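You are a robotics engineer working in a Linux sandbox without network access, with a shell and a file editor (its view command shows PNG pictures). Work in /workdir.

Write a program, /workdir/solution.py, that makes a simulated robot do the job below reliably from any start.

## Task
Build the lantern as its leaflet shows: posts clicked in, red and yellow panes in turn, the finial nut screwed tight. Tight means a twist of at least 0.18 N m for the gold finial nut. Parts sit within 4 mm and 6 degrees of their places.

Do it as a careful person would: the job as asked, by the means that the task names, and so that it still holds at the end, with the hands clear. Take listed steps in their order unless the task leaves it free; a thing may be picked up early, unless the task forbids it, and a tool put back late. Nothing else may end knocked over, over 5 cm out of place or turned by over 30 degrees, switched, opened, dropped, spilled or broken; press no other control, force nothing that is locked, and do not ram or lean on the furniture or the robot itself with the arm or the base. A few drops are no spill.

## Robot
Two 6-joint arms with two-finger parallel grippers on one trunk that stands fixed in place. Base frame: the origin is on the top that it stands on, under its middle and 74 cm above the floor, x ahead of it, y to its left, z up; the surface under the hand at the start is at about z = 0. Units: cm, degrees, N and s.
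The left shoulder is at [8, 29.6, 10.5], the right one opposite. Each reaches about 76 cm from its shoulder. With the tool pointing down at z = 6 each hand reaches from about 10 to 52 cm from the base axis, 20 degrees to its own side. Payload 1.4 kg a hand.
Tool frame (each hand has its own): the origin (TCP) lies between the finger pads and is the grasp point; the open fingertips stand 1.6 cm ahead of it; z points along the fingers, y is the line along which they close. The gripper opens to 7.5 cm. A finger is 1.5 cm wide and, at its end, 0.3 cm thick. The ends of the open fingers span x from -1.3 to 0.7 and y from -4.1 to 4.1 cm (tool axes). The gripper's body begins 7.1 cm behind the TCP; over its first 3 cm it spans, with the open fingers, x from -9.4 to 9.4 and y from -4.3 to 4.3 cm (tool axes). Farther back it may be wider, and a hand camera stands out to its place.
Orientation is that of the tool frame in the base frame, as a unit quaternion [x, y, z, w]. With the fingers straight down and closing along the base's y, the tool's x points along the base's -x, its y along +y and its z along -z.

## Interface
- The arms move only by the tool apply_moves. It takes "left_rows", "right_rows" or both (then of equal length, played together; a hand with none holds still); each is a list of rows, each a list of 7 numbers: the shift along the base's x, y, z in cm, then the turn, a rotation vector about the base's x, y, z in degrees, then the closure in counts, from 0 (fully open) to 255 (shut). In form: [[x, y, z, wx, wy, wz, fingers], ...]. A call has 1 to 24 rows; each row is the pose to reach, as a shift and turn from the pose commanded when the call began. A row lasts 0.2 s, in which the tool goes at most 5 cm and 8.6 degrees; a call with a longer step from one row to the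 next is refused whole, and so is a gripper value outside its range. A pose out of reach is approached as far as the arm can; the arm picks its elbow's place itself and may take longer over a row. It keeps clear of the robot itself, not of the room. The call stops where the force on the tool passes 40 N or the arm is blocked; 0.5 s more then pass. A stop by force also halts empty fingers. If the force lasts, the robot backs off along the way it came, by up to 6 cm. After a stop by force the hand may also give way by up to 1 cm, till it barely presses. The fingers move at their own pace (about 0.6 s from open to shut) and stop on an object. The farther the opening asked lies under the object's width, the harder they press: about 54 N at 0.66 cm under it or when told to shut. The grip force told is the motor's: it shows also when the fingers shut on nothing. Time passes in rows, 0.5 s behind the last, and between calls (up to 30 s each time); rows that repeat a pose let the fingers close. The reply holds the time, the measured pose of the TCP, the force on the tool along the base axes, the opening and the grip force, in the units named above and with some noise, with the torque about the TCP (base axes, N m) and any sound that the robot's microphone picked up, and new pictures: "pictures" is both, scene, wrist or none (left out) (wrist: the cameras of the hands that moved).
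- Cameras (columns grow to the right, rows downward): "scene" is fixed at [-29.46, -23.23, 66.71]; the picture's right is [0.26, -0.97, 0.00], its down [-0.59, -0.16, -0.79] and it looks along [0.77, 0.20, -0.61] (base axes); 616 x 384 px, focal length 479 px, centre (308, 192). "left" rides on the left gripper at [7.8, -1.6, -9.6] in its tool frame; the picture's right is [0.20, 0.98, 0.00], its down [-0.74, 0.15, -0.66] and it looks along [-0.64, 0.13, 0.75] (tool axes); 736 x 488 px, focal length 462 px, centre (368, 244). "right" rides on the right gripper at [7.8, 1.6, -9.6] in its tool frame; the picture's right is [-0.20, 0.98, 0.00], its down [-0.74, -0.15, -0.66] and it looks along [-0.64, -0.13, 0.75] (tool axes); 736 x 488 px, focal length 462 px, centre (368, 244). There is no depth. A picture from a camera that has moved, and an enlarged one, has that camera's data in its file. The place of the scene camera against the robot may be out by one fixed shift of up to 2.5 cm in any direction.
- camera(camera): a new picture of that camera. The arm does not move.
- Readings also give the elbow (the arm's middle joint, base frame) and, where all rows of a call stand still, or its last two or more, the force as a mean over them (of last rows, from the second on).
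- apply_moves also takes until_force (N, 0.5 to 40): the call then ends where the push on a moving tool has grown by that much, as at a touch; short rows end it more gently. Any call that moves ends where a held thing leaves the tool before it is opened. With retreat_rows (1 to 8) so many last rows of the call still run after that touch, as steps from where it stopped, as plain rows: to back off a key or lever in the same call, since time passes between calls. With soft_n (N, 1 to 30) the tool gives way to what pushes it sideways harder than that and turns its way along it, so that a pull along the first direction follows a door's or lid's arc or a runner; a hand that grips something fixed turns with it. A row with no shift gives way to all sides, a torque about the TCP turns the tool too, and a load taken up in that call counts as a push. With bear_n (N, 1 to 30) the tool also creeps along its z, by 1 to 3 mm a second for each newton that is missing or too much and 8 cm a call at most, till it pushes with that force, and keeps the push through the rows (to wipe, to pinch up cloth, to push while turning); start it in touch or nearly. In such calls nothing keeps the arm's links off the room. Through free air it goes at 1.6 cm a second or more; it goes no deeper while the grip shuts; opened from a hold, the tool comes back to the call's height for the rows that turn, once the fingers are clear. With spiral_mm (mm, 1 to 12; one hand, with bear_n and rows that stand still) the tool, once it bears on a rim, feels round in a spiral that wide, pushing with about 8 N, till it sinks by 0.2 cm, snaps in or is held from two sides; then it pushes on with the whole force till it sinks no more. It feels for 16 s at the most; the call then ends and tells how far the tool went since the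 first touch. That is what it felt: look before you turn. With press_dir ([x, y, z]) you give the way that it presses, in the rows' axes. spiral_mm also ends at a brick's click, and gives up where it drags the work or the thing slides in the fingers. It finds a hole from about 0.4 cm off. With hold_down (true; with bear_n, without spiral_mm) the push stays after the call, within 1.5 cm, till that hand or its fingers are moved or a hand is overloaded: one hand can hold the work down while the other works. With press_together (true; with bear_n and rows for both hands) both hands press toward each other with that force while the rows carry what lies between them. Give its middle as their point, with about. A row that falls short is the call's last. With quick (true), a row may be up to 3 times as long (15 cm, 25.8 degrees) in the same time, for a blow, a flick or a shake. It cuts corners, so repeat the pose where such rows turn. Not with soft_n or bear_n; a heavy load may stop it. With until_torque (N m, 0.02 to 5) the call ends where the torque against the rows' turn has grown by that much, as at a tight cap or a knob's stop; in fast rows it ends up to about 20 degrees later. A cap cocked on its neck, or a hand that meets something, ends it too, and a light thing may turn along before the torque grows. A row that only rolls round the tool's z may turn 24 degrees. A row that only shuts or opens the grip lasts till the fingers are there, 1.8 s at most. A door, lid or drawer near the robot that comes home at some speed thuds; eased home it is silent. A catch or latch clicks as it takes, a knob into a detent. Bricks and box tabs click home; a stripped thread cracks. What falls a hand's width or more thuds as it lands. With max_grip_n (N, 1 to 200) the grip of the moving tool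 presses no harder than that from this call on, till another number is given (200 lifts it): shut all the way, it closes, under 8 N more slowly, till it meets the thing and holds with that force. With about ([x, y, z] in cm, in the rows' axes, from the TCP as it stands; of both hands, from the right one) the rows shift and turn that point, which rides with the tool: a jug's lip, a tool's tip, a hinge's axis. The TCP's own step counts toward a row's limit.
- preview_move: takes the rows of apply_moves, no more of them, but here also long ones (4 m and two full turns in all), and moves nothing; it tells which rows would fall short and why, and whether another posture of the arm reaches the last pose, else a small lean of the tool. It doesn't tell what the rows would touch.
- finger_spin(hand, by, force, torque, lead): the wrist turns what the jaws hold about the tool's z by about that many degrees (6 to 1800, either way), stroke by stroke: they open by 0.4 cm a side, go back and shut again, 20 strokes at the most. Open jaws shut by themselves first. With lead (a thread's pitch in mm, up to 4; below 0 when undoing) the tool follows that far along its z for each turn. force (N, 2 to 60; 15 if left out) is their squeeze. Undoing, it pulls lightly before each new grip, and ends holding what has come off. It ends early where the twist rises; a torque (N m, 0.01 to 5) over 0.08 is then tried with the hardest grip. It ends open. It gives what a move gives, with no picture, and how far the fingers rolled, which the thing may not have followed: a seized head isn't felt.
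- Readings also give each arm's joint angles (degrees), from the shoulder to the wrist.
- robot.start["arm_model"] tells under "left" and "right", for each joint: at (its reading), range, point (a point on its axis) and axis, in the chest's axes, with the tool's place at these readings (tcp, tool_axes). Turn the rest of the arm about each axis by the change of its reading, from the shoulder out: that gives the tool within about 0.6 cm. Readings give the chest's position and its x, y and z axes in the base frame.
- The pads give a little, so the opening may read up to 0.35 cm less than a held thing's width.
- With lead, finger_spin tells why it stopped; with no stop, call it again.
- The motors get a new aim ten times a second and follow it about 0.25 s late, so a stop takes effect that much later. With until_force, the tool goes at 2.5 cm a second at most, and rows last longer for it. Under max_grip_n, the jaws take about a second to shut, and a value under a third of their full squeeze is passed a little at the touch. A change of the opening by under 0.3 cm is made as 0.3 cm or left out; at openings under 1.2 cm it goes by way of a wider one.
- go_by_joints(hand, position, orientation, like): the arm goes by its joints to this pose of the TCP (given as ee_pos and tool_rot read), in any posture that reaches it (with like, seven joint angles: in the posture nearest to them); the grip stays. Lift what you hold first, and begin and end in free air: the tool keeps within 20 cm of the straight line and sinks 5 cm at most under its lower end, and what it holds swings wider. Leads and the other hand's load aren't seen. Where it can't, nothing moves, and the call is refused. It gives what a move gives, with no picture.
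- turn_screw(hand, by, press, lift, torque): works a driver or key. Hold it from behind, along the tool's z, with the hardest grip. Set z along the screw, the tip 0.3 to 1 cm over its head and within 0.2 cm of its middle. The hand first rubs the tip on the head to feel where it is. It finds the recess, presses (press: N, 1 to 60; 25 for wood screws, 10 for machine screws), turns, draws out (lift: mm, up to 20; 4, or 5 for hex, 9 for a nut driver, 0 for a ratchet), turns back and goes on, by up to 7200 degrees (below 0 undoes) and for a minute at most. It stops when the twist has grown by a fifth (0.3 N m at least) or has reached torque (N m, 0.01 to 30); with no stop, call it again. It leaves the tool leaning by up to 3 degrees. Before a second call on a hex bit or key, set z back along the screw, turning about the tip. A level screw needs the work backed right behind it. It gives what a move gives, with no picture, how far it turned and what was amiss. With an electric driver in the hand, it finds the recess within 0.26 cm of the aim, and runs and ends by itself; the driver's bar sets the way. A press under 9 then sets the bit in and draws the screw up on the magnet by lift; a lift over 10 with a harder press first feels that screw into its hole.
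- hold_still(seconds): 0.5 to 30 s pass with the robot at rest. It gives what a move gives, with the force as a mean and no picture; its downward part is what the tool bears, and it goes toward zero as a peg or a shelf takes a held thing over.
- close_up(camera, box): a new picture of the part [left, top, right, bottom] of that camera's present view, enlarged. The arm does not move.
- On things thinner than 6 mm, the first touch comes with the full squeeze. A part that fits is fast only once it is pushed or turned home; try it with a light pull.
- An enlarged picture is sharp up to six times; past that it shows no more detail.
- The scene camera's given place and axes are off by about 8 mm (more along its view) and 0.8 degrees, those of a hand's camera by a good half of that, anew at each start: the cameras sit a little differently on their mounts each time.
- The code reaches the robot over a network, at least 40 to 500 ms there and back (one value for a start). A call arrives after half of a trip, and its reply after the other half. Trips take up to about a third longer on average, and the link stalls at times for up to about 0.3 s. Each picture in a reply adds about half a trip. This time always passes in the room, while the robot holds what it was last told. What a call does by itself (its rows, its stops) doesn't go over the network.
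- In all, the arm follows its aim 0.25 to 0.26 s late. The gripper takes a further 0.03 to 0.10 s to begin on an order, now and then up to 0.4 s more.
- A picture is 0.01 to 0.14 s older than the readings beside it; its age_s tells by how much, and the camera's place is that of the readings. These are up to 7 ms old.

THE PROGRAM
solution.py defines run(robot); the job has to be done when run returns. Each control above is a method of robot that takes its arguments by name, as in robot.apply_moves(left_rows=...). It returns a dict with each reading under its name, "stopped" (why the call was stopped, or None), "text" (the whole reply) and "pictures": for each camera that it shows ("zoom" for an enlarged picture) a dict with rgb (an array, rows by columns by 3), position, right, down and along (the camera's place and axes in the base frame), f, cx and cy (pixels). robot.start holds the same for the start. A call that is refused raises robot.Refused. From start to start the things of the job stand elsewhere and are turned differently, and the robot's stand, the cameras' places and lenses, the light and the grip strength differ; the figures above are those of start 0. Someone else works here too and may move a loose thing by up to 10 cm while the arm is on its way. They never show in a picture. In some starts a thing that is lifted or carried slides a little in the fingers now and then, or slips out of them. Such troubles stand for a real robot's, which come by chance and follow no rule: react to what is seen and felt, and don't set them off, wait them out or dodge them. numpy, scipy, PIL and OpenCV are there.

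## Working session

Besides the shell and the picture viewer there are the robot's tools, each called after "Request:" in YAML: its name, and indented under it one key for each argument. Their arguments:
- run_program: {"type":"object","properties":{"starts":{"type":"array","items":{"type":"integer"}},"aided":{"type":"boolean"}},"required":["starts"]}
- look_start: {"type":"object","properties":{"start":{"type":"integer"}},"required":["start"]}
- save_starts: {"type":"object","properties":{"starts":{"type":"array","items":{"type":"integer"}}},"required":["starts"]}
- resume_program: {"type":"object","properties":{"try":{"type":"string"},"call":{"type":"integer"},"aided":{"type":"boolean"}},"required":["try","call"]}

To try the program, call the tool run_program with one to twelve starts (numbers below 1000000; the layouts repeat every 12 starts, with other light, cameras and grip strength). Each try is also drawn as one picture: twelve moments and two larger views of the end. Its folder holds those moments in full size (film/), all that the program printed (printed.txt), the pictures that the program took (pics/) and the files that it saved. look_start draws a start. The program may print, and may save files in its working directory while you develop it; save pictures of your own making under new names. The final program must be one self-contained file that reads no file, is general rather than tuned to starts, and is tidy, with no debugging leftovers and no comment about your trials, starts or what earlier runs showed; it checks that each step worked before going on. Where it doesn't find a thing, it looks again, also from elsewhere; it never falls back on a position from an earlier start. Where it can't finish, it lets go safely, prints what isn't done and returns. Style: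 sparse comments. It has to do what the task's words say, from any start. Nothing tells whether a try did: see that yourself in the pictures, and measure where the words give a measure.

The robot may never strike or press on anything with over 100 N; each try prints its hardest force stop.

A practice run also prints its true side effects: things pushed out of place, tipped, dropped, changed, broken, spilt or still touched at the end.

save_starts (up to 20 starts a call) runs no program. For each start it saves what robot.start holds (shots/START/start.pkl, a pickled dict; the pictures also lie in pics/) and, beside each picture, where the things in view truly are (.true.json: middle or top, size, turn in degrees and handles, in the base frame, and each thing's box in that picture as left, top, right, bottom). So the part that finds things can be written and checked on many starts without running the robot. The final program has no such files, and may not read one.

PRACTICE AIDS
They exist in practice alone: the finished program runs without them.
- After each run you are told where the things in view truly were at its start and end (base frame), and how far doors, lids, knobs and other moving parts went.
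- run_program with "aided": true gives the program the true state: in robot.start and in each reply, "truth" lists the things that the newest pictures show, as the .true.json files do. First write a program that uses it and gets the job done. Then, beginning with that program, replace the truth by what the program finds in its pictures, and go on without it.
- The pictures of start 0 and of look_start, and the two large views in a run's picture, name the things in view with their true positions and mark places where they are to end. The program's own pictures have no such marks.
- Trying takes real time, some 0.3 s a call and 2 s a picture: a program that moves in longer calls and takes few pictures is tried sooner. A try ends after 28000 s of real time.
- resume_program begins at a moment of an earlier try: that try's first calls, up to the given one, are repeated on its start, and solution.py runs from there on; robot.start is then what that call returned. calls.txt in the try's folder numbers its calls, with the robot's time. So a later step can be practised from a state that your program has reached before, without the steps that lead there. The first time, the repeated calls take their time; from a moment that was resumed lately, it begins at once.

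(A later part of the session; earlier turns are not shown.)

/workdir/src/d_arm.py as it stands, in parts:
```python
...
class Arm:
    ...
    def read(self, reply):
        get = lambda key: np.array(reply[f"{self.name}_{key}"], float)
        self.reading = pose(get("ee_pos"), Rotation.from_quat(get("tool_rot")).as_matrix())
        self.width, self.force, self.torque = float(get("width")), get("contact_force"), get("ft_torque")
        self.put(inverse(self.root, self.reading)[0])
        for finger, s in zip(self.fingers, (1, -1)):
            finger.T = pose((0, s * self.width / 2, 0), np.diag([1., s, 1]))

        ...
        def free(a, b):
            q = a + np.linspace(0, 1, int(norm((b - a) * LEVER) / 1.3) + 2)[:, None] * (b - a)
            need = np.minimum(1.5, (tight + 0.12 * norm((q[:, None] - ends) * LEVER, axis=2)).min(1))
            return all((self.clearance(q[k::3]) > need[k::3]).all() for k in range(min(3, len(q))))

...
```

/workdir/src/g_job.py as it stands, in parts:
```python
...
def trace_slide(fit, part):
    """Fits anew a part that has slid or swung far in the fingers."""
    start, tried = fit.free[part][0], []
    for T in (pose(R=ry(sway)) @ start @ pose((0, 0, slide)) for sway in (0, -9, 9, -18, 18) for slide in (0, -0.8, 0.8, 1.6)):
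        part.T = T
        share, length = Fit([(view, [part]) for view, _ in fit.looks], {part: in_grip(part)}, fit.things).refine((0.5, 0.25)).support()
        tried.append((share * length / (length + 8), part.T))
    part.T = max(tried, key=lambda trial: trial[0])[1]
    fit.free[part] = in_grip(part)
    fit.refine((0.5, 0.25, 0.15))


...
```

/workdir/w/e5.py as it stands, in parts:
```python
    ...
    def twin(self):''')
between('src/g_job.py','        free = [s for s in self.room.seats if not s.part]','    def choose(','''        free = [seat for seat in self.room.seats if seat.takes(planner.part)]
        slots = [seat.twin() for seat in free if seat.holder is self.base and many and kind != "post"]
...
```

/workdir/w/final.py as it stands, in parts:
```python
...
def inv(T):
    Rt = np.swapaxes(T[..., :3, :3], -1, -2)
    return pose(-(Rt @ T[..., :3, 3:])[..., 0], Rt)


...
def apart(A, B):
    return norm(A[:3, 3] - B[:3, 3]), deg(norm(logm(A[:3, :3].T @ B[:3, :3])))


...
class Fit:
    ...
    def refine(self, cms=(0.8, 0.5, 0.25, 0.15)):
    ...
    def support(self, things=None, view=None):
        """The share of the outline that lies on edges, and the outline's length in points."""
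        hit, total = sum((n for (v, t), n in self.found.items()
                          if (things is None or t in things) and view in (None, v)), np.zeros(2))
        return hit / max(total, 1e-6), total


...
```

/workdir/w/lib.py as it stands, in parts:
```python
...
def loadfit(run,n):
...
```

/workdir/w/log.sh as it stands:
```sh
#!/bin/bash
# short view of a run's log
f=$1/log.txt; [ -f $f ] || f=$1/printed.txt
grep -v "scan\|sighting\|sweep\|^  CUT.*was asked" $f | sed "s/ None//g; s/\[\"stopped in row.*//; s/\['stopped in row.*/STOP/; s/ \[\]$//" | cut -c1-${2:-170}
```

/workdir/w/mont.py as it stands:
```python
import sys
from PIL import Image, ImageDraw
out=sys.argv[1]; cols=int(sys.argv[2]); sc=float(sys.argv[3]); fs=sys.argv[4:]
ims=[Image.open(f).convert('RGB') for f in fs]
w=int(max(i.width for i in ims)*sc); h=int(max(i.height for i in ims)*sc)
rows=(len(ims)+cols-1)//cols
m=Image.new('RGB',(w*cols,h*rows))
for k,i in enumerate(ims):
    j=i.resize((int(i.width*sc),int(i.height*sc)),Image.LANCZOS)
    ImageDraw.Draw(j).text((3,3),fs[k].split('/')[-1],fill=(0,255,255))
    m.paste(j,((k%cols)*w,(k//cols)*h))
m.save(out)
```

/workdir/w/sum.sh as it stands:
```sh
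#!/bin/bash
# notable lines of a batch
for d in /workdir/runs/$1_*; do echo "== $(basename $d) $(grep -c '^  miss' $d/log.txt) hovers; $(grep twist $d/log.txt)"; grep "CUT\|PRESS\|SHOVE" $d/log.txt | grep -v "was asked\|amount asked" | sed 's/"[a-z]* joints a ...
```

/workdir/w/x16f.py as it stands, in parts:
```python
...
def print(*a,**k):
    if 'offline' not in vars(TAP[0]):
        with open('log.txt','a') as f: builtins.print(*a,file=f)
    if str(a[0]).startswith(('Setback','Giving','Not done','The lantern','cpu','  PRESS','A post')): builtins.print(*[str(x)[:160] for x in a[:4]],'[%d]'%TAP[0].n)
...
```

Request:
run_program:
  starts: [350,351,352,353,354,355,356,357]

```text
start 350: the program ran to its end; ended at 1333 s after 831 calls; force stops 0; side effects: none; picture: runs/052_start350/film.png
truly, at the start (base frame, cm): lantern base middle [20.2, -7.9, 7.2], turned -54.0 degrees; red lantern pane middle [25.9, -26.9, 5.1], turned -97.0 degrees; yellow lantern pane middle [24.8, -35.5, 5.1], turned -97.0 degrees; red lantern pane middle [32.3, -36.4, 5.1], turned -97.0 degrees; yellow lantern pane middle [33.3, -27.8, 5.1], turned -97.0 degrees; red lantern pane middle [40.8, -28.7, 5.1], turned -97.0 degrees; yellow lantern pane middle [39.7, -37.3, 5.1], turned -97.0 degrees; ring light middle [19.0, 13.1, 2.2], turned 45.0 degrees; lantern roof middle [42.7, -7.0, 1.9], turned -86.0 degrees; lantern post middle [29.5, 26.8, 5.3], turned -100.0 degrees; lantern post middle [28.3, 19.9, 5.3], turned -100.0 degrees; lantern post middle [36.4, 25.6, 5.3], turned -100.0 degrees; lantern post middle [35.2, 18.7, 5.3], turned -100.0 degrees; lantern post middle [43.3, 24.4, 5.3], turned -100.0 degrees; lantern post middle [42.1, 17.5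, 5.3], turned -100.0 degrees; gold finial nut middle [4.4, 12.1, 1.3], turned -74.0 degrees
truly, at the end (base frame, cm): lantern base middle [20.3, -7.6, 7.2], turned -55.0 degrees; red lantern pane middle [25.5, -4.1, 5.7], turned -56.0 degrees; yellow lantern pane middle [19.8, -1.5, 5.7], turned -175.0 degrees; lantern roof middle [20.4, -7.8, 11.6], turned -55.0 degrees; lantern post middle [23.4, -1.1, 5.9], turned -145.0 degrees; lantern post middle [16.2, -1.7, 5.9], turned 166.0 degrees; gold finial nut middle [20.3, -7.6, 15.3], turned -147.0 degrees; fork carton middle [21.0, 34.4, 2.8], turned -90.0 degrees; pane holder middle [32.8, -32.1, 1.0], turned -97.0 degrees; short gold divider middle [21.0, 38.4, 1.8], turned 0.0 degrees; short gold divider middle [36.0, 34.9, 1.8], turned 0.0 degrees; divider holder middle [28.5, 37.7, 0.7], turned -90.0 degrees; long gold divider middle [28.5, 41.9, 1.8], turned 0.0 degrees; short gold divider middle [36.0, 38.4, 1.8], turned 0.0 degrees; post holder middle [35.8, 22.1, 1.0], turned -100.0 degrees
Setback: the nut lies otherwise than planned [634]
The lantern is built. [831]
cpu 126 MB 249 [831]

start 351: the program ran to its end; ended at 1498 s after 1036 calls; force stops 0; side effects: none; picture: runs/052_start351/film.png
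truly, at the start (base frame, cm): lantern base middle [27.0, -8.0, 7.2], turned -124.0 degrees; red lantern pane middle [34.3, -26.3, 5.1], turned -93.0 degrees; yellow lantern pane middle [33.9, -34.9, 5.1], turned -93.0 degrees; red lantern pane middle [41.4, -35.3, 5.1], turned -93.0 degrees; yellow lantern pane middle [41.8, -26.7, 5.1], turned -93.0 degrees; red lantern pane middle [49.2, -27.0, 5.1], turned -93.0 degrees; yellow lantern pane middle [48.8, -35.6, 5.1], turned -93.0 degrees; ring light middle [51.3, 6.1, 2.2], turned 27.0 degrees; lantern roof middle [53.0, -11.0, 1.9], turned -90.0 degrees; lantern post middle [23.5, 23.6, 5.3], turned -85.0 degrees; lantern post middle [24.1, 16.7, 5.3], turned -85.0 degrees; lantern post middle [30.5, 24.2, 5.3], turned -85.0 degrees; lantern post middle [31.1, 17.2, 5.3], turned -85.0 degrees; lantern post middle [37.5, 24.8, 5.3], turned -85.0 degrees; lantern post middle [38.0, 17.8, 5.3], turned -85.0 degrees; gold finial nut middle [49.2, 13.9, 1.3], turned 10.0 degrees
truly, at the end (base frame, cm): lantern base middle [27.1, -7.7, 7.2], turned -126.0 degrees; yellow lantern pane middle [22.1, -4.0, 5.7], turned 54.0 degrees; red lantern pane middle [27.8, -1.5, 5.7], turned 174.0 degrees; lantern roof middle [27.2, -7.8, 11.6], turned -67.0 degrees; lantern post middle [24.2, -1.1, 5.9], turned -145.0 degrees; lantern post middle [31.4, -1.9, 5.9], turned -119.0 degrees; gold finial nut middle [27.1, -7.7, 15.3], turned -49.0 degrees; fork carton middle [31.0, 34.4, 2.8], turned -90.0 degrees; post holder middle [30.8, 20.7, 1.0], turned -85.0 degrees; divider holder middle [38.5, 37.7, 0.7], turned -90.0 degrees; pane holder middle [41.6, -31.0, 1.0], turned -93.0 degrees; long gold divider middle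 [38.5, 41.9, 1.8], turned 0.0 degrees; short gold divider middle [46.0, 34.9, 1.8], turned 0.0 degrees; short gold divider middle [46.0, 38.4, 1.8], turned 0.0 degrees
Setback: the red does not sit right [481]
Setback: the base is not seen where it was [858]
The lantern is built. [1036]
cpu 109 MB 246 [1036]

start 352: the program ran to its end; ended at 1997 s after 1050 calls; force stops 4, the hardest at 63 N; side effects: none; picture: runs/052_start352/film.png
truly, at the start (base frame, cm): lantern base middle [23.4, -10.6, 7.2], turned 94.0 degrees; red lantern pane middle [29.9, -33.0, 5.1], turned -89.0 degrees; yellow lantern pane middle [30.0, -41.6, 5.1], turned -89.0 degrees; red lantern pane middle [37.5, -41.5, 5.1], turned -89.0 degrees; yellow lantern pane middle [37.4, -32.9, 5.1], turned -89.0 degrees; red lantern pane middle [44.9, -32.8, 5.1], turned -89.0 degrees; yellow lantern pane middle [45.0, -41.4, 5.1], turned -89.0 degrees; ring light middle [49.8, 14.5, 2.2], turned -154.0 degrees; lantern roof middle [47.8, -15.4, 1.9], turned -100.0 degrees; lantern post middle [26.4, 20.6, 5.3], turned -91.0 degrees; lantern post middle [26.3, 13.6, 5.3], turned -91.0 degrees; lantern post middle [33.4, 20.4, 5.3], turned -91.0 degrees; lantern post middle [33.3, 13.4, 5.3], turned -91.0 degrees; lantern post middle [40.4, 20.3, 5.3], turned -91.0 degrees; lantern post middle [40.3, 13.3, 5.3], turned -91.0 degrees; gold finial nut middle [44.3, 2.8, 1.3], turned 176.0 degrees
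truly, at the end (base frame, cm): lantern base middle [23.1, -10.4, 7.2], turned 91.0 degrees; lantern roof middle [23.2, -10.4, 11.6], turned -88.0 degrees; gold finial nut middle [23.1, -10.4, 15.3], turned 121.0 degrees; fork carton middle [31.0, 29.4, 2.8], turned -90.0 degrees; short gold divider middle [31.0, 33.4, 1.8], turned 0.0 degrees; long gold divider middle [38.5, 36.9, 1.8], turned 0.0 degrees; pane holder middle [37.5, -37.2, 1.0], turned -89.0 degrees; divider holder middle [38.5, 32.7, 0.7], turned -90.0 degrees; post holder middle [33.4, 17.0, 1.0], turned -91.0 degrees; short gold divider middle [46.0, 29.9, 1.8], turned 0.0 degrees; short gold divider middle [46.0, 33.4, 1.8], turned 0.0 degrees; long red box middle [31.5, 58.4, 1.7], turned -90.0 degrees
Setback: the nut is not seen well in the fingers [612]
Setback: the nut is not seen well in the fingers [639]
Setback: the nut slipped out of the fingers [658]
Setback: the hand was stopped at the nut [694]
Setback: the hand was stopped at the nut [730]
Setback: the hand was stopped at the nut [765]
The lantern is built. [1050]
cpu 264 MB 249 [1050]

start 353: the program ran to its end; ended at 1585 s after 793 calls; force stops 0; side effects: none; picture: runs/052_start353/film.png
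truly, at the start (base frame, cm): lantern base middle [27.8, -14.5, 7.2], turned -59.0 degrees; red lantern pane middle [29.5, -32.2, 5.1], turned -96.0 degrees; yellow lantern pane middle [28.6, -40.7, 5.1], turned -96.0 degrees; red lantern pane middle [36.1, -41.5, 5.1], turned -96.0 degrees; yellow lantern pane middle [37.0, -32.9, 5.1], turned -96.0 degrees; red lantern pane middle [44.4, -33.7, 5.1], turned -96.0 degrees; yellow lantern pane middle [43.6, -42.3, 5.1], turned -96.0 degrees; lantern roof middle [50.3, -14.6, 1.9], turned -95.0 degrees; lantern post middle [31.9, 20.8, 5.3], turned -94.0 degrees; lantern post middle [38.8, 20.3, 5.3], turned -94.0 degrees; lantern post middle [38.3, 13.4, 5.3], turned -94.0 degrees; lantern post middle [45.8, 19.8, 5.3], turned -94.0 degrees; lantern post middle [45.3, 12.9, 5.3], turned -94.0 degrees; gold finial nut middle [51.6, 6.2, 1.3], turned 145.0 degrees; divider holder middle [38.5, 32.7, 0.7], turned -90.0 degrees; short gold divider middle [46.0, 29.9, 1.8], turned 0.0 degrees
truly, at the end (base frame, cm): lantern base middle [27.1, -15.0, 7.2], turned -59.0 degrees; red lantern pane middle [21.7, -11.9, 5.7], turned 61.0 degrees; yellow lantern pane middle [27.0, -8.8, 5.7], turned 0.0 degrees; lantern roof middle [27.1, -15.0, 11.6], turned -119.0 degrees; lantern post middle [23.6, -21.3, 5.9], turned -81.0 degrees; lantern post middle [23.4, -8.8, 5.9], turned -137.0 degrees; lantern post middle [30.6, -8.7, 5.9], turned -122.0 degrees; lantern post middle [19.9, -15.1, 5.9], turned -146.0 degrees; gold finial nut middle [27.1, -15.0, 15.3], turned 66.0 degrees; fork carton middle [31.0, 29.4, 2.8], turned -90.0 degrees; short gold divider middle [31.0, 33.4, 1.8], turned 0.0 degrees; long gold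 divider middle [38.5, 36.9, 1.8], turned 0.0 degrees; divider holder middle [38.5, 32.7, 0.7], turned -90.0 degrees; pane holder middle [36.5, -37.2, 1.0], turned -96.0 degrees; short gold divider middle [46.0, 29.9, 1.8], turned 0.0 degrees; post holder middle [38.6, 16.9, 1.0], turned -94.0 degrees
Setback: the ring slipped out of the fingers [62]
The lantern is built. [793]
cpu 123 MB 259 [793]

start 354: the program ran to its end; ended at 1288 s after 836 calls; force stops 0; side effects: none; picture: runs/052_start354/film.png
truly, at the start (base frame, cm): lantern base middle [23.6, -12.6, 7.2], turned 23.0 degrees; red lantern pane middle [25.8, -32.8, 5.1], turned -89.0 degrees; yellow lantern pane middle [26.0, -41.4, 5.1], turned -89.0 degrees; red lantern pane middle [33.5, -41.2, 5.1], turned -89.0 degrees; yellow lantern pane middle [33.3, -32.6, 5.1], turned -89.0 degrees; red lantern pane middle [40.8, -32.4, 5.1], turned -89.0 degrees; yellow lantern pane middle [41.0, -41.0, 5.1], turned -89.0 degrees; ring light middle [51.6, -31.9, 2.2], turned -72.0 degrees; lantern roof middle [46.9, -13.1, 1.9], turned -94.0 degrees; lantern post middle [17.0, 21.3, 5.3], turned -99.0 degrees; lantern post middle [15.9, 14.4, 5.3], turned -99.0 degrees; lantern post middle [23.9, 20.3, 5.3], turned -99.0 degrees; lantern post middle [22.9, 13.3, 5.3], turned -99.0 degrees; lantern post middle [29.8, 12.3, 5.3], turned -99.0 degrees; gold finial nut middle [54.1, 9.7, 1.3], turned -113.0 degrees; short gold divider middle [41.0, 29.9, 1.8], turned 0.0 degrees
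truly, at the end (base frame, cm): lantern base middle [23.0, -12.7, 7.2], turned 24.0 degrees; yellow lantern pane middle [20.5, -7.0, 5.7], turned 24.0 degrees; red lantern pane middle [16.6, -12.1, 5.7], turned 84.0 degrees; red lantern pane middle [26.7, -7.6, 5.7], turned -36.0 degrees; lantern roof middle [23.1, -12.7, 11.6], turned -93.0 degrees; lantern post middle [17.2, -8.5, 5.9], turned -168.0 degrees; lantern post middle [23.7, -5.5, 5.9], turned -96.0 degrees; lantern post middle [16.5, -15.7, 5.9], turned -179.0 degrees; gold finial nut middle [23.0, -12.7, 15.3], turned -166.0 degrees; fork carton middle [26.0, 29.4, 2.8], turned -90.0 degrees; short gold divider middle [26.0, 33.4, 1.8], turned 0.0 degrees; long gold divider middle [33.5, 36.9, 1.8], turned 0.0 degrees; divider holder middle [33.5, 32.7, 0.7], turned -90.0 degrees; pane holder middle [33.4, -36.9, 1.0], turned -89.0 degrees; short gold divider middle [41.0, 29.9, 1.8], turned 0.0 degrees; short gold divider middle [41.0, 33.4, 1.8], turned 0.0 degrees
The lantern is built. [836]
cpu 75 MB 265 [836]

start 355: the program ran to its end; ended at 1150 s after 827 calls; force stops 0; side effects: none; picture: runs/052_start355/film.png
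truly, at the start (base frame, cm): lantern base middle [32.0, -11.0, 7.2], turned -90.0 degrees; red lantern pane middle [36.1, -26.1, 5.1], turned -102.0 degrees; yellow lantern pane middle [34.3, -34.5, 5.1], turned -102.0 degrees; red lantern pane middle [41.7, -36.1, 5.1], turned -102.0 degrees; yellow lantern pane middle [43.5, -27.7, 5.1], turned -102.0 degrees; red lantern pane middle [50.8, -29.3, 5.1], turned -102.0 degrees; yellow lantern pane middle [49.0, -37.7, 5.1], turned -102.0 degrees; ring light middle [16.7, -4.5, 2.2], turned 152.0 degrees; lantern roof middle [50.7, -10.6, 1.9], turned -90.0 degrees; lantern post middle [29.2, 22.1, 5.3], turned -108.0 degrees; lantern post middle [27.0, 15.5, 5.3], turned -108.0 degrees; lantern post middle [35.8, 19.9, 5.3], turned -108.0 degrees; lantern post middle [33.6, 13.3, 5.3], turned -108.0 degrees; lantern post middle [42.5, 17.7, 5.3], turned -108.0 degrees; lantern post middle [40.2, 11.1, 5.3], turned -108.0 degrees; gold finial nut middle [54.6, 17.9, 1.3], turned -147.0 degrees
truly, at the end (base frame, cm): lantern base middle [31.2, -11.4, 7.2], turned -91.0 degrees; red lantern pane middle [24.8, -11.2, 5.7], turned -91.0 degrees; lantern roof middle [31.3, -11.4, 11.6], turned -91.0 degrees; lantern post middle [24.9, -14.9, 5.9], turned -152.0 degrees; gold finial nut middle [31.2, -11.4, 15.3], turned -124.0 degrees; fork carton middle [31.0, 34.4, 2.8], turned -90.0 degrees; short gold divider middle [31.0, 38.4, 1.8], turned 0.0 degrees; divider holder middle [38.5, 37.7, 0.7], turned -90.0 degrees; post holder middle [34.7, 16.6, 1.0], turned -108.0 degrees; long gold divider middle [38.5, 41.9, 1.8], turned 0.0 degrees; pane holder middle [42.6, -31.9, 1.0], turned -102.0 degrees; short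 gold divider middle [46.0, 34.9, 1.8], turned 0.0 degrees; short gold divider middle [46.0, 38.4, 1.8], turned 0.0 degrees
The lantern is built. [827]
cpu 68 MB 259 [827]

start 356: the program ran to its end; ended at 1677 s after 871 calls; force stops 0; side effects: none; picture: runs/052_start356/film.png
truly, at the start (base frame, cm): lantern base middle [16.1, -10.5, 7.2], turned 90.0 degrees; red lantern pane middle [21.6, -29.4, 5.1], turned -82.0 degrees; yellow lantern pane middle [22.8, -37.9, 5.1], turned -82.0 degrees; red lantern pane middle [30.2, -36.9, 5.1], turned -82.0 degrees; yellow lantern pane middle [29.0, -28.4, 5.1], turned -82.0 degrees; red lantern pane middle [36.5, -27.3, 5.1], turned -82.0 degrees; yellow lantern pane middle [37.6, -35.9, 5.1], turned -82.0 degrees; ring light middle [9.9, 3.2, 2.2], turned -1.0 degrees; lantern roof middle [40.5, -5.7, 1.9], turned 174.0 degrees; lantern post middle [26.1, 22.0, 5.3], turned -78.0 degrees; lantern post middle [27.6, 15.1, 5.3], turned -78.0 degrees; lantern post middle [33.0, 23.4, 5.3], turned -78.0 degrees; lantern post middle [34.4, 16.6, 5.3], turned -78.0 degrees; lantern post middle [39.8, 24.9, 5.3], turned -78.0 degrees; lantern post middle [41.3, 18.1, 5.3], turned -78.0 degrees; gold finial nut middle [49.0, 12.4, 1.3], turned -16.0 degrees
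truly, at the end (base frame, cm): lantern base middle [16.4, -10.3, 7.2], turned 89.0 degrees; lantern roof middle [16.3, -10.4, 11.6], turned -152.0 degrees; gold finial nut middle [16.4, -10.3, 15.3], turned -50.0 degrees; fork carton middle [21.0, 34.4, 2.8], turned -90.0 degrees; pane holder middle [29.6, -32.6, 1.0], turned -82.0 degrees; divider holder middle [28.5, 37.7, 0.7], turned -90.0 degrees; post holder middle [33.7, 20.0, 1.0], turned -78.0 degrees
The lantern is built. [871]
cpu 143 MB 242 [871]

start 357: the program ran to its end; ended at 1392 s after 772 calls; force stops 0; side effects: none; picture: runs/052_start357/film.png
truly, at the start (base frame, cm): lantern base middle [20.9, -9.4, 7.2], turned -140.0 degrees; red lantern pane middle [23.7, -27.6, 5.1], turned -95.0 degrees; yellow lantern pane middle [23.0, -36.2, 5.1], turned -95.0 degrees; red lantern pane middle [30.5, -36.8, 5.1], turned -95.0 degrees; yellow lantern pane middle [31.2, -28.2, 5.1], turned -95.0 degrees; red lantern pane middle [38.6, -28.8, 5.1], turned -95.0 degrees; yellow lantern pane middle [37.9, -37.4, 5.1], turned -95.0 degrees; ring light middle [14.3, 9.7, 2.2], turned -109.0 degrees; lantern roof middle [46.7, -11.1, 1.9], turned -95.0 degrees; lantern post middle [28.2, 25.3, 5.3], turned -104.0 degrees; lantern post middle [26.5, 18.5, 5.3], turned -104.0 degrees; lantern post middle [35.0, 23.6, 5.3], turned -104.0 degrees; lantern post middle [33.3, 16.8, 5.3], turned -104.0 degrees; lantern post middle [41.8, 22.0, 5.3], turned -104.0 degrees; lantern post middle [40.1, 15.2, 5.3], turned -104.0 degrees; gold finial nut middle [51.4, 4.1, 1.3], turned -100.0 degrees
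truly, at the end (base frame, cm): lantern base middle [20.9, -9.3, 7.2], turned -140.0 degrees; lantern roof middle [20.9, -9.4, 11.6], turned -80.0 degrees; gold finial nut middle [20.9, -9.3, 15.3], turned -172.0 degrees; fork carton middle [26.0, 34.4, 2.8], turned -90.0 degrees; pane holder middle [30.8, -32.5, 1.0], turned -95.0 degrees; short gold divider middle [26.0, 38.4, 1.8], turned 0.0 degrees; post holder middle [34.2, 20.2, 1.0], turned -104.0 degrees; divider holder middle [33.5, 37.7, 0.7], turned -90.0 degrees; short gold divider middle [41.0, 34.9, 1.8], turned 0.0 degrees; short gold divider middle [41.0, 38.4, 1.8], turned 0.0 degrees
The lantern is built. [772]
cpu 82 MB 242 [772]
```

```bash
cd /workdir && w/sum.sh 052; w/log.sh runs/052_start352 220 | sed -n '/^NUT/,$p' | cut -c1-220 | head -130
```

```text
== 052_start350 21 hovers; The nut's twist is 0.31 N m.
== 052_start351 32 hovers; The nut's twist is 0.34 N m.
== 052_start352 16 hovers; The nut's twist is 0.33 N m.
  CUT right 569 q [ 50. -11. 111.  61.  -7.  23.] tcp [ 23.32 -10.91  14.05] F [-0.6 -1.2  1.1] ['the right tool went since the first touch: [0.05, 0.08, -2.49]', 'stopped in row 2 (right hand): it sank and bears again, or is held from two sides; the commanded
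  CUT right 656 q [ 26. -10. 105.  79. -34. -76.] tcp [ 32.22 -31.68  21.59] F [ 0.1  0.9 -0.8] ['heard: thud', 'stopped in row 3 (right hand): the held thing left the tool; the commanded pose is now the measured one']
  CUT right 692 q [-31. -36. 160.  14. -20.  24.] tcp [ 22.94 -45.56   2.56] F [-1.4 -2.2 -0.8] ['stopped in row 2 (right hand): the force on the tool passed its limit at 49 N (the readings are from after the stop); the commanded pose is now the measured one']
  CUT right 728 q [-31. -35. 160.  14. -21.  25.] tcp [ 22.92 -45.64   2.28] F [-1.5 10.5  4.5] ['stopped in row 1 (right hand): the force on the tool passed its limit at 63 N (the readings are from after the stop); the commanded pose is now the measured one']
  CUT right 763 q [-32. -36. 160.  14. -19.  24.] tcp [ 23.19 -45.49   2.44] F [-1.2  4.8  1.4] ['stopped in row 2 (right hand): the force on the tool passed its limit at 43 N (the readings are from after the stop); the commanded pose is now the measured one']
== 052_start353 17 hovers; The nut's twist is 0.30 N m.
  CUT right 60 q [ 25.  37.  61.  52.  25. 106.] tcp [49.66  1.89 15.7 ] F [-6.6 -2.  -2.6] ['stopped in row 4 (right hand): the held thing left the tool; the commanded pose is now the measured one']
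  CUT right 599 q [ 38.  -8. 108.  61.  -1.  -0.] tcp [ 26.33 -14.27  14.12] F [ 0.4 -0.4  3. ] ['the right tool went since the first touch: [0.03, 0.06, -2.51]', 'stopped in row 2 (right hand): it sank and bears again, or is held from two sides; the commanded
== 052_start354 23 hovers; The nut's twist is 0.32 N m.
== 052_start355 19 hovers; The nut's twist is 0.32 N m.
== 052_start356 21 hovers; The nut's twist is 0.35 N m.
  CUT right 656 q [ 63. -20. 112.  68.  -5.   7.] tcp [ 16.6  -10.87  16.72] F [ 0.6 -0.4  0.1] ['the right tool went since the first touch: [-0.09, 0.12, -1.1]', 'stopped in row 2 (right hand): it sank and bears again, or is held from two sides; the commanded
  CUT right 657 q [ 63. -21. 118.  63.  -5.   7.] tcp [ 16.55 -10.77  14.22] F [ 0.  -1.   1.9] ['the right tool went since the first touch: [-0.02, 0.07, -2.5]', 'stopped in row 2 (right hand): it sank and bears again, or is held from two sides; the commanded
== 052_start357 19 hovers; The nut's twist is 0.32 N m.
NUT DETOUR [ 44. -12.   0.] 6.9 right lean 39.0 34.0
  [578] fix nut: 0.78:93 all 0.78:93 palm(6.0,0.1) nut(3.0,0.7)
  [581] fix nut: 0.80:102 all 0.80:102 palm(1.1,0.1) nut(0.4,1.4)
  [585] closed right lag [ 2.3 -1.9  2.1] F [ 2.1  3.4 -0.4] tq [ 0.    0.02 -0.06] w 2.7
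  [589] lower -0.1 at [-0.02 -0.17 -0.26] right lag [-1.6 -2.1  2.7] F [-0.6 -0.8  2.1] tq [-0.06  0.02  0.03] w 2.7
CHECKPOINT 591 t=888
NUT  [ 23.5 -10.9  14. ] 9.3 right lean 20.0 20.0
  [595] fix nut: 0.93:88 all 0.93:88 palm(4.8,0.1) nut(4.7,3.3)
  [598] fix nut: 0.93:99 all 0.93:99 palm(0.8,0.0) nut(0.7,1.7)
  [600] touch [-0.03  0.01  0.1 ] right lag [-0.8  1.   2.7] F [-1.6  0.1  1.5] tq [-0.01  0.01  0.01] w 4.6
  [601] touch [ 0.08  0.02 -0.06] right lag [-0.   1.2  2.6] F [ 0.7 -0.5  1.7] tq [0.02 0.01 0.06] w 4.6
  [602] touch [-0.04  0.02 -0.25] right lag [-0.5  1.4  2.2] F [-0.1 -0.8  1.6] tq [-0.03  0.03 -0.03] w 4.6
  [603] touch [ 0.   -0.11 -0.33] right lag [-0.4  0.3  2.9] F [-3.6 -1.1  3.2] tq [-0.05 -0.09 -0.01] w 4.6
  [604] touch [-0.04  0.02 -0.32] right lag [-0.8  0.5  4.5] F [2.3 0.7 7.3] tq [-0.15 -0.01 -0.04] w 4.6
  [605] touch [-0.04 -0.11 -0.39] right lag [-1.2 -0.6  5.3] F [ 1.8  1.1 10.4] tq [-0.26 -0.08 -0.1 ] w 4.6
  [607] closed right lag [ 0.7 -0.   2.9] F [-0.9  0.   2.4] tq [-0.07  0.   -0.03] w 2.7
  watch 541 12.5 [[34. 20. 24.]] [-25.  -1.  86.  77. -50.  82.]
  [612] before slid: 0.00:0/0.07:54 all 0.61:231 | 0.49:0/0.10:19 all 0.58:105 palm(1.9,0.3) palm(3.4,0.3) nut(2.7,0.7) base(0.2,0.0)
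  [612] fix base: 0.00:0/0.18:65 all 0.61:235 | 0.49:0/0.37:22 all 0.62:107 palm(1.8,0.3) palm(3.4,0.3) nut(0.3,0.9) base(0.2,0.0)
Setback: the nut is not seen well in the fingers
  review base 0.92 [0.1 0.7] [0.9]
  review pane rack 0.95 [0.1 0. ] [1.]
  review post rack 0.94 [0.3 0.2] [1.]
CHECKPOINT 635 t=982
  watch 553 12.6 [[33. 17. 21.]] [-29. -13. 105.  60. -53.  88.]
  [639] before slid: 0.00:0/0.21:55 all 0.58:207 | 0.00:1/0.25:23 all 0.61:110 palm(2.1,0.4) palm(2.7,0.2) nut(2.8,0.7) base(0.3,0.1)
  [639] fix base: 0.00:0/0.21:53 all 0.59:206 | 0.00:1/0.33:24 all 0.64:110 palm(2.3,0.4) palm(3.0,0.2) nut(0.9,0.3) base(0.2,0.1)
Setback: the nut is not seen well in the fingers
  CUT right 656 q [ 26. -10. 105.  79. -34. -76.] tcp [ 32.22 -31.68  21.59] cam [ 29.2  -34.04  32.76] elbow [3.6, -31.22, 36.5] F [ 0.1  0.9 -0.8] ["right joints allow a turn about the tool's z of: [210.0, -40.0]", 'he
Setback: the nut slipped out of the fingers
  review base 0.85 [0.1 0.2] [0.8 0.9]
  review pane rack 0.96 [0.  0.1] [1.]
  review post rack 0.96 [0.1 0.1] [1.]
  seat nut [ 23.33 -10.83  13.98] 0.2550891525971337
FOUND nut [ 24.2 -47.1   1.4] tilt 99 head 133
CHECKPOINT 683 t=1109
NUT DETOUR [ 50. -16.   0.] -4.3 right lean 45.0 29.0
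  [688] fix nut: 0.75:119 all 0.75:119 palm(3.9,0.1) nut(1.0,1.0)
  [691] fix nut: 0.75:126 all 0.75:126 palm(0.6,0.0) nut(0.6,1.4)
  CUT right 692 q [-31. -36. 160.  14. -20.  24.] tcp [ 22.94 -45.56   2.56] cam [ 18.6  -34.62   3.49] elbow [-5.6, -22.9, 31.79] F [-1.4 -2.2 -0.8] ["right joints allow a turn about the tool's z of: [100.0, -160.0]", '
Setback: the hand was stopped at the nut
  review base 0.89 [0.1 0. ] [0.9 0.9]
  review pane rack 0.96 [0.1 0.2] [1.]
  review post rack 0.78 [0.2 0.3] [0.8]
  review nut 0.79 [0.2 2.5] [1.]
CHECKPOINT 718 t=1216
NUT DETOUR [ 44. -12.   0.] -3.2 right lean 45.0 29.0
  [723] fix nut: 0.79:119 all 0.79:119 palm(3.8,0.0) nut(1.6,0.7)
  [726] fix nut: 0.71:125 all 0.71:125 palm(1.2,0.0) nut(0.8,1.6)
  CUT right 728 q [-31. -35. 160.  14. -21.  25.] tcp [ 22.92 -45.64   2.28] cam [ 18.76 -34.63   3.21] elbow [-5.19, -23.31, 32.21] F [-1.5 10.5  4.5] ["right joints allow a turn about the tool's z of: [100.0, -160.0]",
Setback: the hand was stopped at the nut
  review base 0.79 [0.1 0.1] [0.8 0.8]
  review pane rack 0.97 [0.2 0.4] [1.]
  review post rack 0.93 [0.4 0.5] [1.]
  review nut 0.84 [0.  1.7] [1.]
CHECKPOINT 754 t=1327
NUT DETOUR [ 44. -12.   0.] -2.5 right lean 45.0 29.0
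  [759] fix nut: 0.77:120 all 0.77:120 palm(4.0,0.0) nut(0.8,0.5)
  [762] fix nut: 0.74:128 all 0.74:128 palm(0.5,0.0) nut(0.4,0.1)
  CUT right 763 q [-32. -36. 160.  14. -19.  24.] tcp [ 23.19 -45.49   2.44] cam [ 18.74 -34.6    3.44] elbow [-5.4, -23.0, 31.9] F [-1.2  4.8  1.4] ["right joints allow a turn about the tool's z of: [100.0, -160.0]", 's
Setback: the hand was stopped at the nut
  review base 0.81 [0.2 0.1] [0.7 0.5 0.9]
  review pane rack 0.94 [0.2 0.2] [1.]
  review post rack 0.96 [0.3 0.1] [1.]
  review nut 0.87 [0.1 1.6] [1.]
CHECKPOINT 788 t=1436
SHOVE nut right [ 21.58 -47.3    1.87] [2.41 8.24 0.  ]
  CUT right 794 q [-24. -18. 151.  22. -32.   9.] tcp [ 21.33 -46.43   1.93] cam [ 15.7  -36.44   4.74] elbow [0.29, -27.4, 35.61] F [-0.8  4.1  5.7] ["right joints allow a turn about the tool's z of: [120.0, -140.0]", '
  [794] touch [-0.24  0.88  0.06] right lag [0. 0. 0.] F [-0.8  4.1  5.7] tq [0.11 0.02 0.04] w 0.0 STOP
  [796] shoved [2.3 8.6 0.2] right lag [-0.6 -2.9  0. ] F [-2.1 -1.3  0.4] tq [ 0.06 -0.03  0.04] w 0.0
  review base 0.89 [0.2 0.2] [1.  0.9]
  review pane rack 0.92 [0.2 0.1] [1.]
  review post rack 0.68 [0.1 0.3] [0.7]
  seat nut [ 23.44 -10.9   13.95]
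  heap nut [ 25.47 -42.47   0.24] [0.89 0.87 0.53]
FOUND nut [ 24.9 -43.8   1.5] tilt 96 head 73
CHECKPOINT 829 t=1530
SHOVE nut right [ 25.44 -45.22   2.71] [-0.35 11.31  0.  ]
  [834] touch [0.05 0.02 0.4 ] right lag [ 0.8  2.6 -0.7] F [ 1.9 -0.9  1.9] tq [0.   0.01 0.02] w 0.0
  [835] touch [-0.02 -0.11  0.29] right lag [ 0.6  1.5 -0.3] F [-1.8  1.7 -0.3] tq [-0.01  0.01 -0.03] w 0.0
  [836] touch [ 0.06 -0.06  0.17] right lag [1.2 0.9 0.1] F [0.  1.1 2. ] tq [0.01 0.04 0.02] w 0.0
  [837] touch [-0.06  0.02  0.01] right lag [0.6 1.1 0. ] F [ 1.9 -1.2  1.1] tq [ 0.01  0.02 -0.03] w 0.0
  [838] touch [ 0.    0.13 -0.24] right lag [ 0.6  2.5 -1.1] F [-3.6  0.6 -0.6] tq [0.03 0.01 0.01] w 0.0
  [840] shoved [-0.2 11.1 -0.3] right lag [ 0.4  0.8 -1.7] F [ 3.9 -0.3  0.7] tq [-0.05  0.02  0.07] w 0.0
  review base 0.82 [0.1 0.1] [0.7 0.9]
  review pane rack 0.94 [0.1 0. ] [1.]
  review post rack 0.92 [0.4 0.1] [1.]
  seat nut [ 23.36 -10.88  13.94]
FOUND nut [ 24.3 -38.3   1.4] tilt 99 head 162
CHECKPOINT 862 t=1626
NUT DETOUR [ 44. -12.   0.] 6.8 right lean 4.0 4.0
  [866] fix nut: 0.99:142 all 0.99:142 palm(2.5,0.5) nut(1.1,0.1)
  [869] fix nut: 0.98:141 all 0.98:141 palm(0.5,0.1) nut(0.4,0.3)
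  [871] closed right lag [ 0.9 -1.6 -0.7] F [2.1 0.  0.2] tq [-0.04  0.01 -0.04] w 2.77
  [875] lower -0.1 at [-0.11 -0.08  0.13] right lag [ 0.  -1.7  5.1] F [5.6 0.1 8. ] tq [-0.16  0.11  0.02] w 2.77
CHECKPOINT 877 t=1658
NUT DETOUR [44. -4.  0.] 7.5 right lean 39.0 34.0
  [880] fix nut: 0.78:114 all 0.78:114 palm(3.9,0.1) nut(1.4,1.6)
  [883] fix nut: 0.81:125 all 0.81:125 palm(1.4,0.1) nut(1.0,0.4)
  [887] closed right lag [-0.9 -1.9  1.6] F [-1.2 -0.5 -0.8] tq [-0.09 -0.03 -0.02] w 2.55
  [892] lower -0.1 at [-0.01  0.04  0.02] right lag [-0.8  0.3  3.5] F [-0.6 -0.8  1.6] tq [-0.01  0.09  0.06] w 2.55
CHECKPOINT 894 t=1689
NUT  [ 23.4 -10.9  13.9] 11.2 right lean 20.0 20.0
  [898] fix nut: 0.97:88 all 0.97:88 palm(2.0,0.4) nut(1.6,2.7)
  [901] fix nut: 0.95:97 all 0.95:97 palm(1.7,0.1) nut(1.7,5.0)
  [905] touch [ 0.02  0.08 -0.11] right lag [-2.7 -0.9 -0.9] F [4.4 3.2 2.2] tq [-0.01  0.04 -0.03] w 4.75
  [906] touch [-0.01  0.08 -0.14] right lag [-2.9 -0.1  0.3] F [5.4 3.6 3.1] tq [-0.09  0.   -0.01] w 4.75
  [907] touch [ 0.05  0.02 -0.19] right lag [-2.4  0.1  1.3] F [-4.1 -3.3  1. ] tq [ 0.04 -0.08 -0.01] w 4.75
  [908] closed right lag [-1.9  0.2  1.4] F [2.9 2.5 4.6] tq [-0.09  0.11  0.  ] w 2.67
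  watch 545 12.7 [[33. 18. 31.]] [-39. -11.  87.  75. -30.  91.]
  [913] fix base: 0.00:0/0.87:65 all 0.85:230 | 0.79:11/0.77:20 all 0.88:177 palm(2.5,0.4) palm(1.6,0.2) nut(0.7,0.3) base(0.3,0.0)
  [919] fix base: 0.00:0/0.80:54 all 0.80:216 | 0.83:11/0.58:12 all 0.86:154 palm(0.5,0.1) palm(0.4,0.1) nut(0.5,0.8) base(0.2,0.0)
  miss [0.12 0.85]
  [927] touch [ 0.01 -0.03  1.21] right lag [ 0.4 -0.2  3.1] F [-1.3 -0.4 -3. ] tq [ 0.07 -0.04 -0.07] w 2.67
  [928] touch [-0.05 -0.08  1.07] right lag [-0.1 -1.   3.2] F [ 0.4 -0.2  1.1] tq [-0.04  0.03  0.02] w 2.67
  [929] touch [-0.03 -0.07  0.88] right lag [-0.4 -1.8  2.7] F [1.3 1.5 1.3] tq [-0.07  0.03 -0.01] w 2.67
  [930] touch [ 0.03 -0.03  0.75] right lag [-0.1 -2.1  2.9] F [-2.3  1.1 -1.9] tq [-0.03  0.02 -0.09] w 2.67
  [931] touch [-0.11  0.1   0.61] right lag [-1.2 -1.2  3. ] F [2.  1.2 1.1] tq [-0.04  0.02  0.  ] w 2.67
  [932] touch [-0.01  0.03  0.4 ] right lag [-1.3 -0.9  2.4] F [2.  1.4 1.6] tq [-0.05  0.04  0.04] w 2.62
  [933] touch [ 0.04 -0.01  0.28] right lag [-0.9 -1.   2.7] F [-0.8 -1.6 -1.5] tq [0.15 0.04 0.05] w 2.62
  [934] touch [ 0.04 -0.    0.26] right lag [-0.5 -1.1  4. ] F [-0.8 -1.3  4. ] tq [-0.1  -0.08  0.02] w 2.62
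  [935] touch [ 0.04 -0.01  0.24] right lag [-0.1 -1.2  5.4] F [-2.8 -2.8  4.6] tq [ 0.04 -0.13 -0.03] w 2.62
  [936] touch [-0.02  0.04  0.2 ] right lag [-0.3 -0.8  6.5] F [-0.9 -1.3 10.4] tq [-0.1   0.   -0.01] w 2.62
  [937] first turn -60 65 free 0.28 right lag [ 2.4 -1.2  2.9] F [-0.8 -1.5 -3.2] tq [-0.4  -0.05  0.06] w 2.5
  [938] pull right lag [-0.7 -2.8 -1.1] F [ -1.6  -3.5 -13.2] tq [ 0.08 -0.07  0.02] w 2.5
  strokes -65 65 [ 23.38 -10.86  14.14]
  [945] turn 130 0 right lag [-3.6 -4.   2.3] F [-1.1 -6.   0.7] tq [0.43 0.05 0.07] w 2.5
  [950] turn 129 130 right lag [-4.9 -3.1  2.6] F [-1.9 -5.6  0.2] tq [0.51 0.   0.08] w 2.52
  [955] turn 129 259 right lag [-3.7 -3.8  3.4] F [-1.4 -5.1 -0.3] tq [ 0.46 -0.08  0.07] w 2.5
  [960] turn 129 388 right lag [-4.1 -3.7  3.4] F [-2.3 -6.1  0. ] tq [ 0.29 -0.08  0.11] w 2.5
```

```bash
cd /workdir && R=runs/052_start352; python3 w/mont.py /tmp/m.png 2 1 $R/f0612_0_fix*.jpg $R/f0612_1_fix*.jpg $R/f0913_0*.jpg $R/f0691_0*.jpg
```

```text
(no output)
```

View /tmp/m.png

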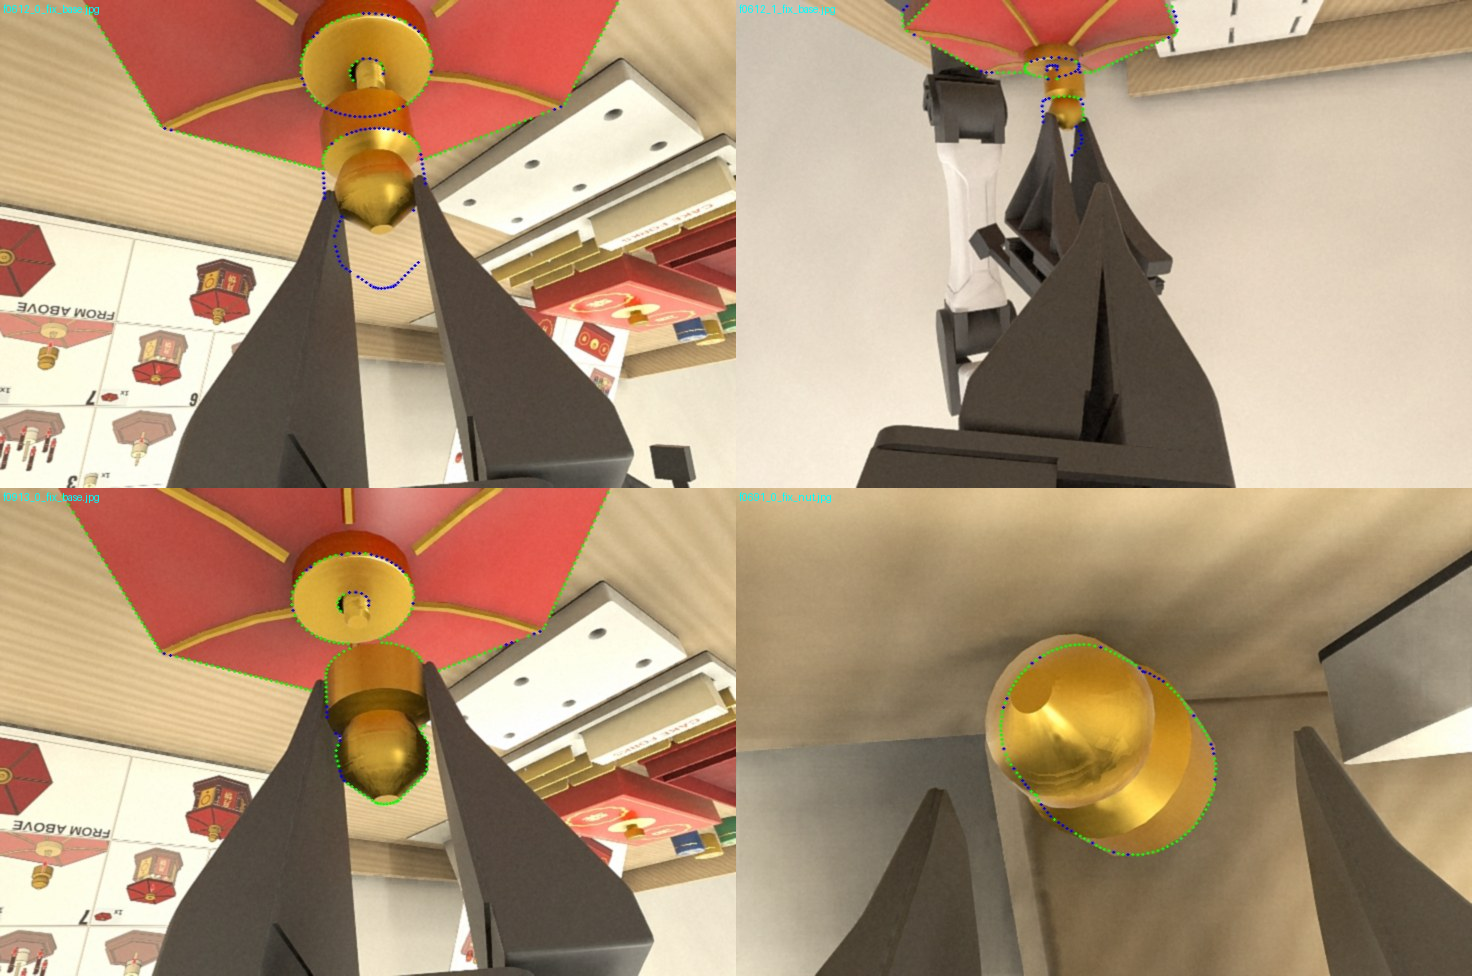

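```bash
cd /workdir && cat > w/t77.py <<'E'
import sys
sys.path.insert(0,'w')
exec(open('w/lib.py').read())
run=sys.argv[1];tiles=[]
for n in map(int,sys.argv[2:]):
    fit,_=loadfit(run,n);fit.refine([1.2,.8,0.5,0.25,0.15])
    held=[t for t in fit.looks[1][1] if t.parent is not None and t.parent.kind=='palm'][0];T0=fit.free[held][0]
    print(n,fit.support([held]));trace_slide(fit,held);print(fit.support([held]),(inv(T0)@held.T)[:3,3].round(2),apart(T0,held.T))
E
python3 - <<'E'
import sys
sys.path.insert(0,'w'); from ed import *
sub('src/g_job.py','for slide in (0, -0.8, 0.8, 1.6))','for slide in (0, -0.8, 0.8, -1.6, 1.6))')
E
python3 w/t77.py runs/052_start352 612 639; w/log.sh runs/052_start351 200 | grep -B12 -A8 "^Setback" | cut -c1-190
```

```text
612 (0.08019258937392945, 74.06647703024447)
(0.31166291099453763, 68.9705182639754) [-0.19 -0.07 -1.84] (1.8536310424083766, 5.854419213300359)
639 (0.20561377154004598, 80.58359177359446)
(0.9269581408733648, 66.39352369891596) [ 0.17  0.04 -2.  ] (2.011851626972165, 6.365667452418794)
RED DETOUR [ 35.3 -26.3   0.5] 7.1 right lean 20.0 20.0
  [447] fix pane rack: 1.00:37 all 0.98:184 palm(3.1,0.3) pane rack(0.3,0.1)
  [450] fix pane rack: 1.00:43 all 0.99:263 palm(0.2,0.1) pane rack(0.1,0.0)
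  [454] closed right lag [-1.4 -0.1  1.1] F [-0.6  0.8 -0.9] tq [ 0.   -0.01  0.03] w 5.05
  watch 552 13.2 [[35.  6. 22.]] [-56.   6.  96.  30.  -5.  66.]
  [460] fix pane rack: 0.95:51/0.99:138 all 0.98:279 | 1.00:67/0.76:46 all 0.92:220 palm(2.3,0.7) palm(4.5,0.4) red(1.2,0.9) pane rack(0.5,0.0)
  [465] fix pane rack: 0.96:62/0.98:137 all 0.95:329 | 0.99:67/0.90:40 all 0.93:209 palm(0.5,0.1) palm(0.4,0.1) red(0.2,0.2) pane rack(0.1,0.1)
  miss [0.07 0.58]
  [476] creep 0.7 at [ 0.03 -0.06  0.75] right lag [-1.1 -0.6  0.5] F [1.4 0.1 2. ] tq [-0.03  0.05  0.01] w 5.05
  [477] lower -0.1 at [-0.01 -0.02 -0.01] right lag [-1.2 -0.8  1. ] F [-0.1 -0.3  2.1] tq [-0.03  0.06  0.02] w 5.05
  [481] fix pane rack: 0.95:69 all 0.95:302 | 1.00:65 all 0.92:237 palm(1.1,0.5) palm(1.4,0.1) pane rack(0.2,0.0)
  confirm red [  0.89 122.56] 0.68 4.9
Setback: the red does not sit right
  review base 0.87 [0.1 0.1] [0.9 1.  0.9 0.7 0.9 0.9 0.7 0.6 0.9 0.9]
  review pane rack 0.94 [0.1 0.2] [1.  1.  0.9 0.8 1. ]
  review post rack 0.96 [0.3 0.1] [1.]
  review roof 0.87 [0.2 0.1] [0.9]
  review nut 0.87 [0.3 0. ] [1.]
CHECKPOINT 505 t=675
RED  [28.5 -1.6  1.1] 7.4 right lean 11.0 10.0
  [508] glance pane rack: 1.00:67 all 0.99:176 palm(1.7,0.2) pane rack(0.2,0.1)
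--
  [836] lower -0.1 at [ 0.06  0.07 -0.02] right lag [-0.6  0.5  6. ] F [-6.8 -3.6  1.3] tq [-0.04 -0.05 -0.02] w 2.54
CHECKPOINT 838 t=1102
NUT  [28.1 -7.8 14. ] 8.9 left lean 25.0 25.0
  [844] fix nut: 0.99:101 all 0.99:101 palm(3.7,0.2) nut(2.4,1.0)
  [847] fix nut: 0.99:109 all 0.99:109 palm(1.2,0.1) nut(1.1,7.0)
  [849] touch [ 0.11 -0.04 -0.04] left lag [0.1 0.9 0.8] F [-4.   2.7 -0.3] tq [0.01 0.01 0.04] w 4.56
  [850] touch [ 0.02 -0.01 -0.16] left lag [0.3 0.7 1.1] F [ 2.3 -2.   3.6] tq [ 0.13 -0.01  0.04] w 4.56
  [851] touch [ 0.02  0.03 -0.19] left lag [0.5 1.  2.3] F [ 1.  -1.5  4.9] tq [ 0.13 -0.02  0.  ] w 4.56
  [852] touch [-0.02 -0.03 -0.21] left lag [0.3 0.7 3.6] F [ 1.3 -1.4  7.6] tq [ 0.26 -0.05  0.05] w 4.56
  [853] closed left lag [ 0.7 -0.3  3.5] F [-4.8  2.8  4.9] tq [-0.02 -0.02 -0.02] w 2.7
  watch 145 11.4 [[ 36. -31.  14.]] [ -4.  -2. 108.  60.  61. -90.]
  [858] fix base: 0.00:0/0.83:66 all 0.85:241 | 0.69:6/0.82:26 all 0.41:138 palm(2.4,0.2) palm(1.4,0.4) nut(1.7,0.4) base(0.2,0.1)
Setback: the base is not seen where it was
  review base 0.82 [0.3 0.4] [0.6 0.9]
  review pane rack 0.95 [0.2 0.1] [1.]
  review post rack 0.93 [0.2 0. ] [1.]
CHECKPOINT 881 t=1188
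  watch 155 12.4 [[ 34. -33.  20.]] [ -1.   0.  92.  82.  49. -92.]
  [885] fix base: 0.00:0/0.77:60 all 0.82:228 | 0.79:3/0.93:23 all 0.81:117 palm(4.3,0.2) palm(2.5,0.3) nut(0.9,1.9) base(0.5,0.0)
  [891] fix base: 0.00:0/0.77:50 all 0.84:219 | 1.00:2/0.88:24 all 0.80:117 palm(1.2,0.1) palm(0.5,0.1) nut(0.4,0.6) base(0.4,0.0)
  miss [0.12 0.55]
```

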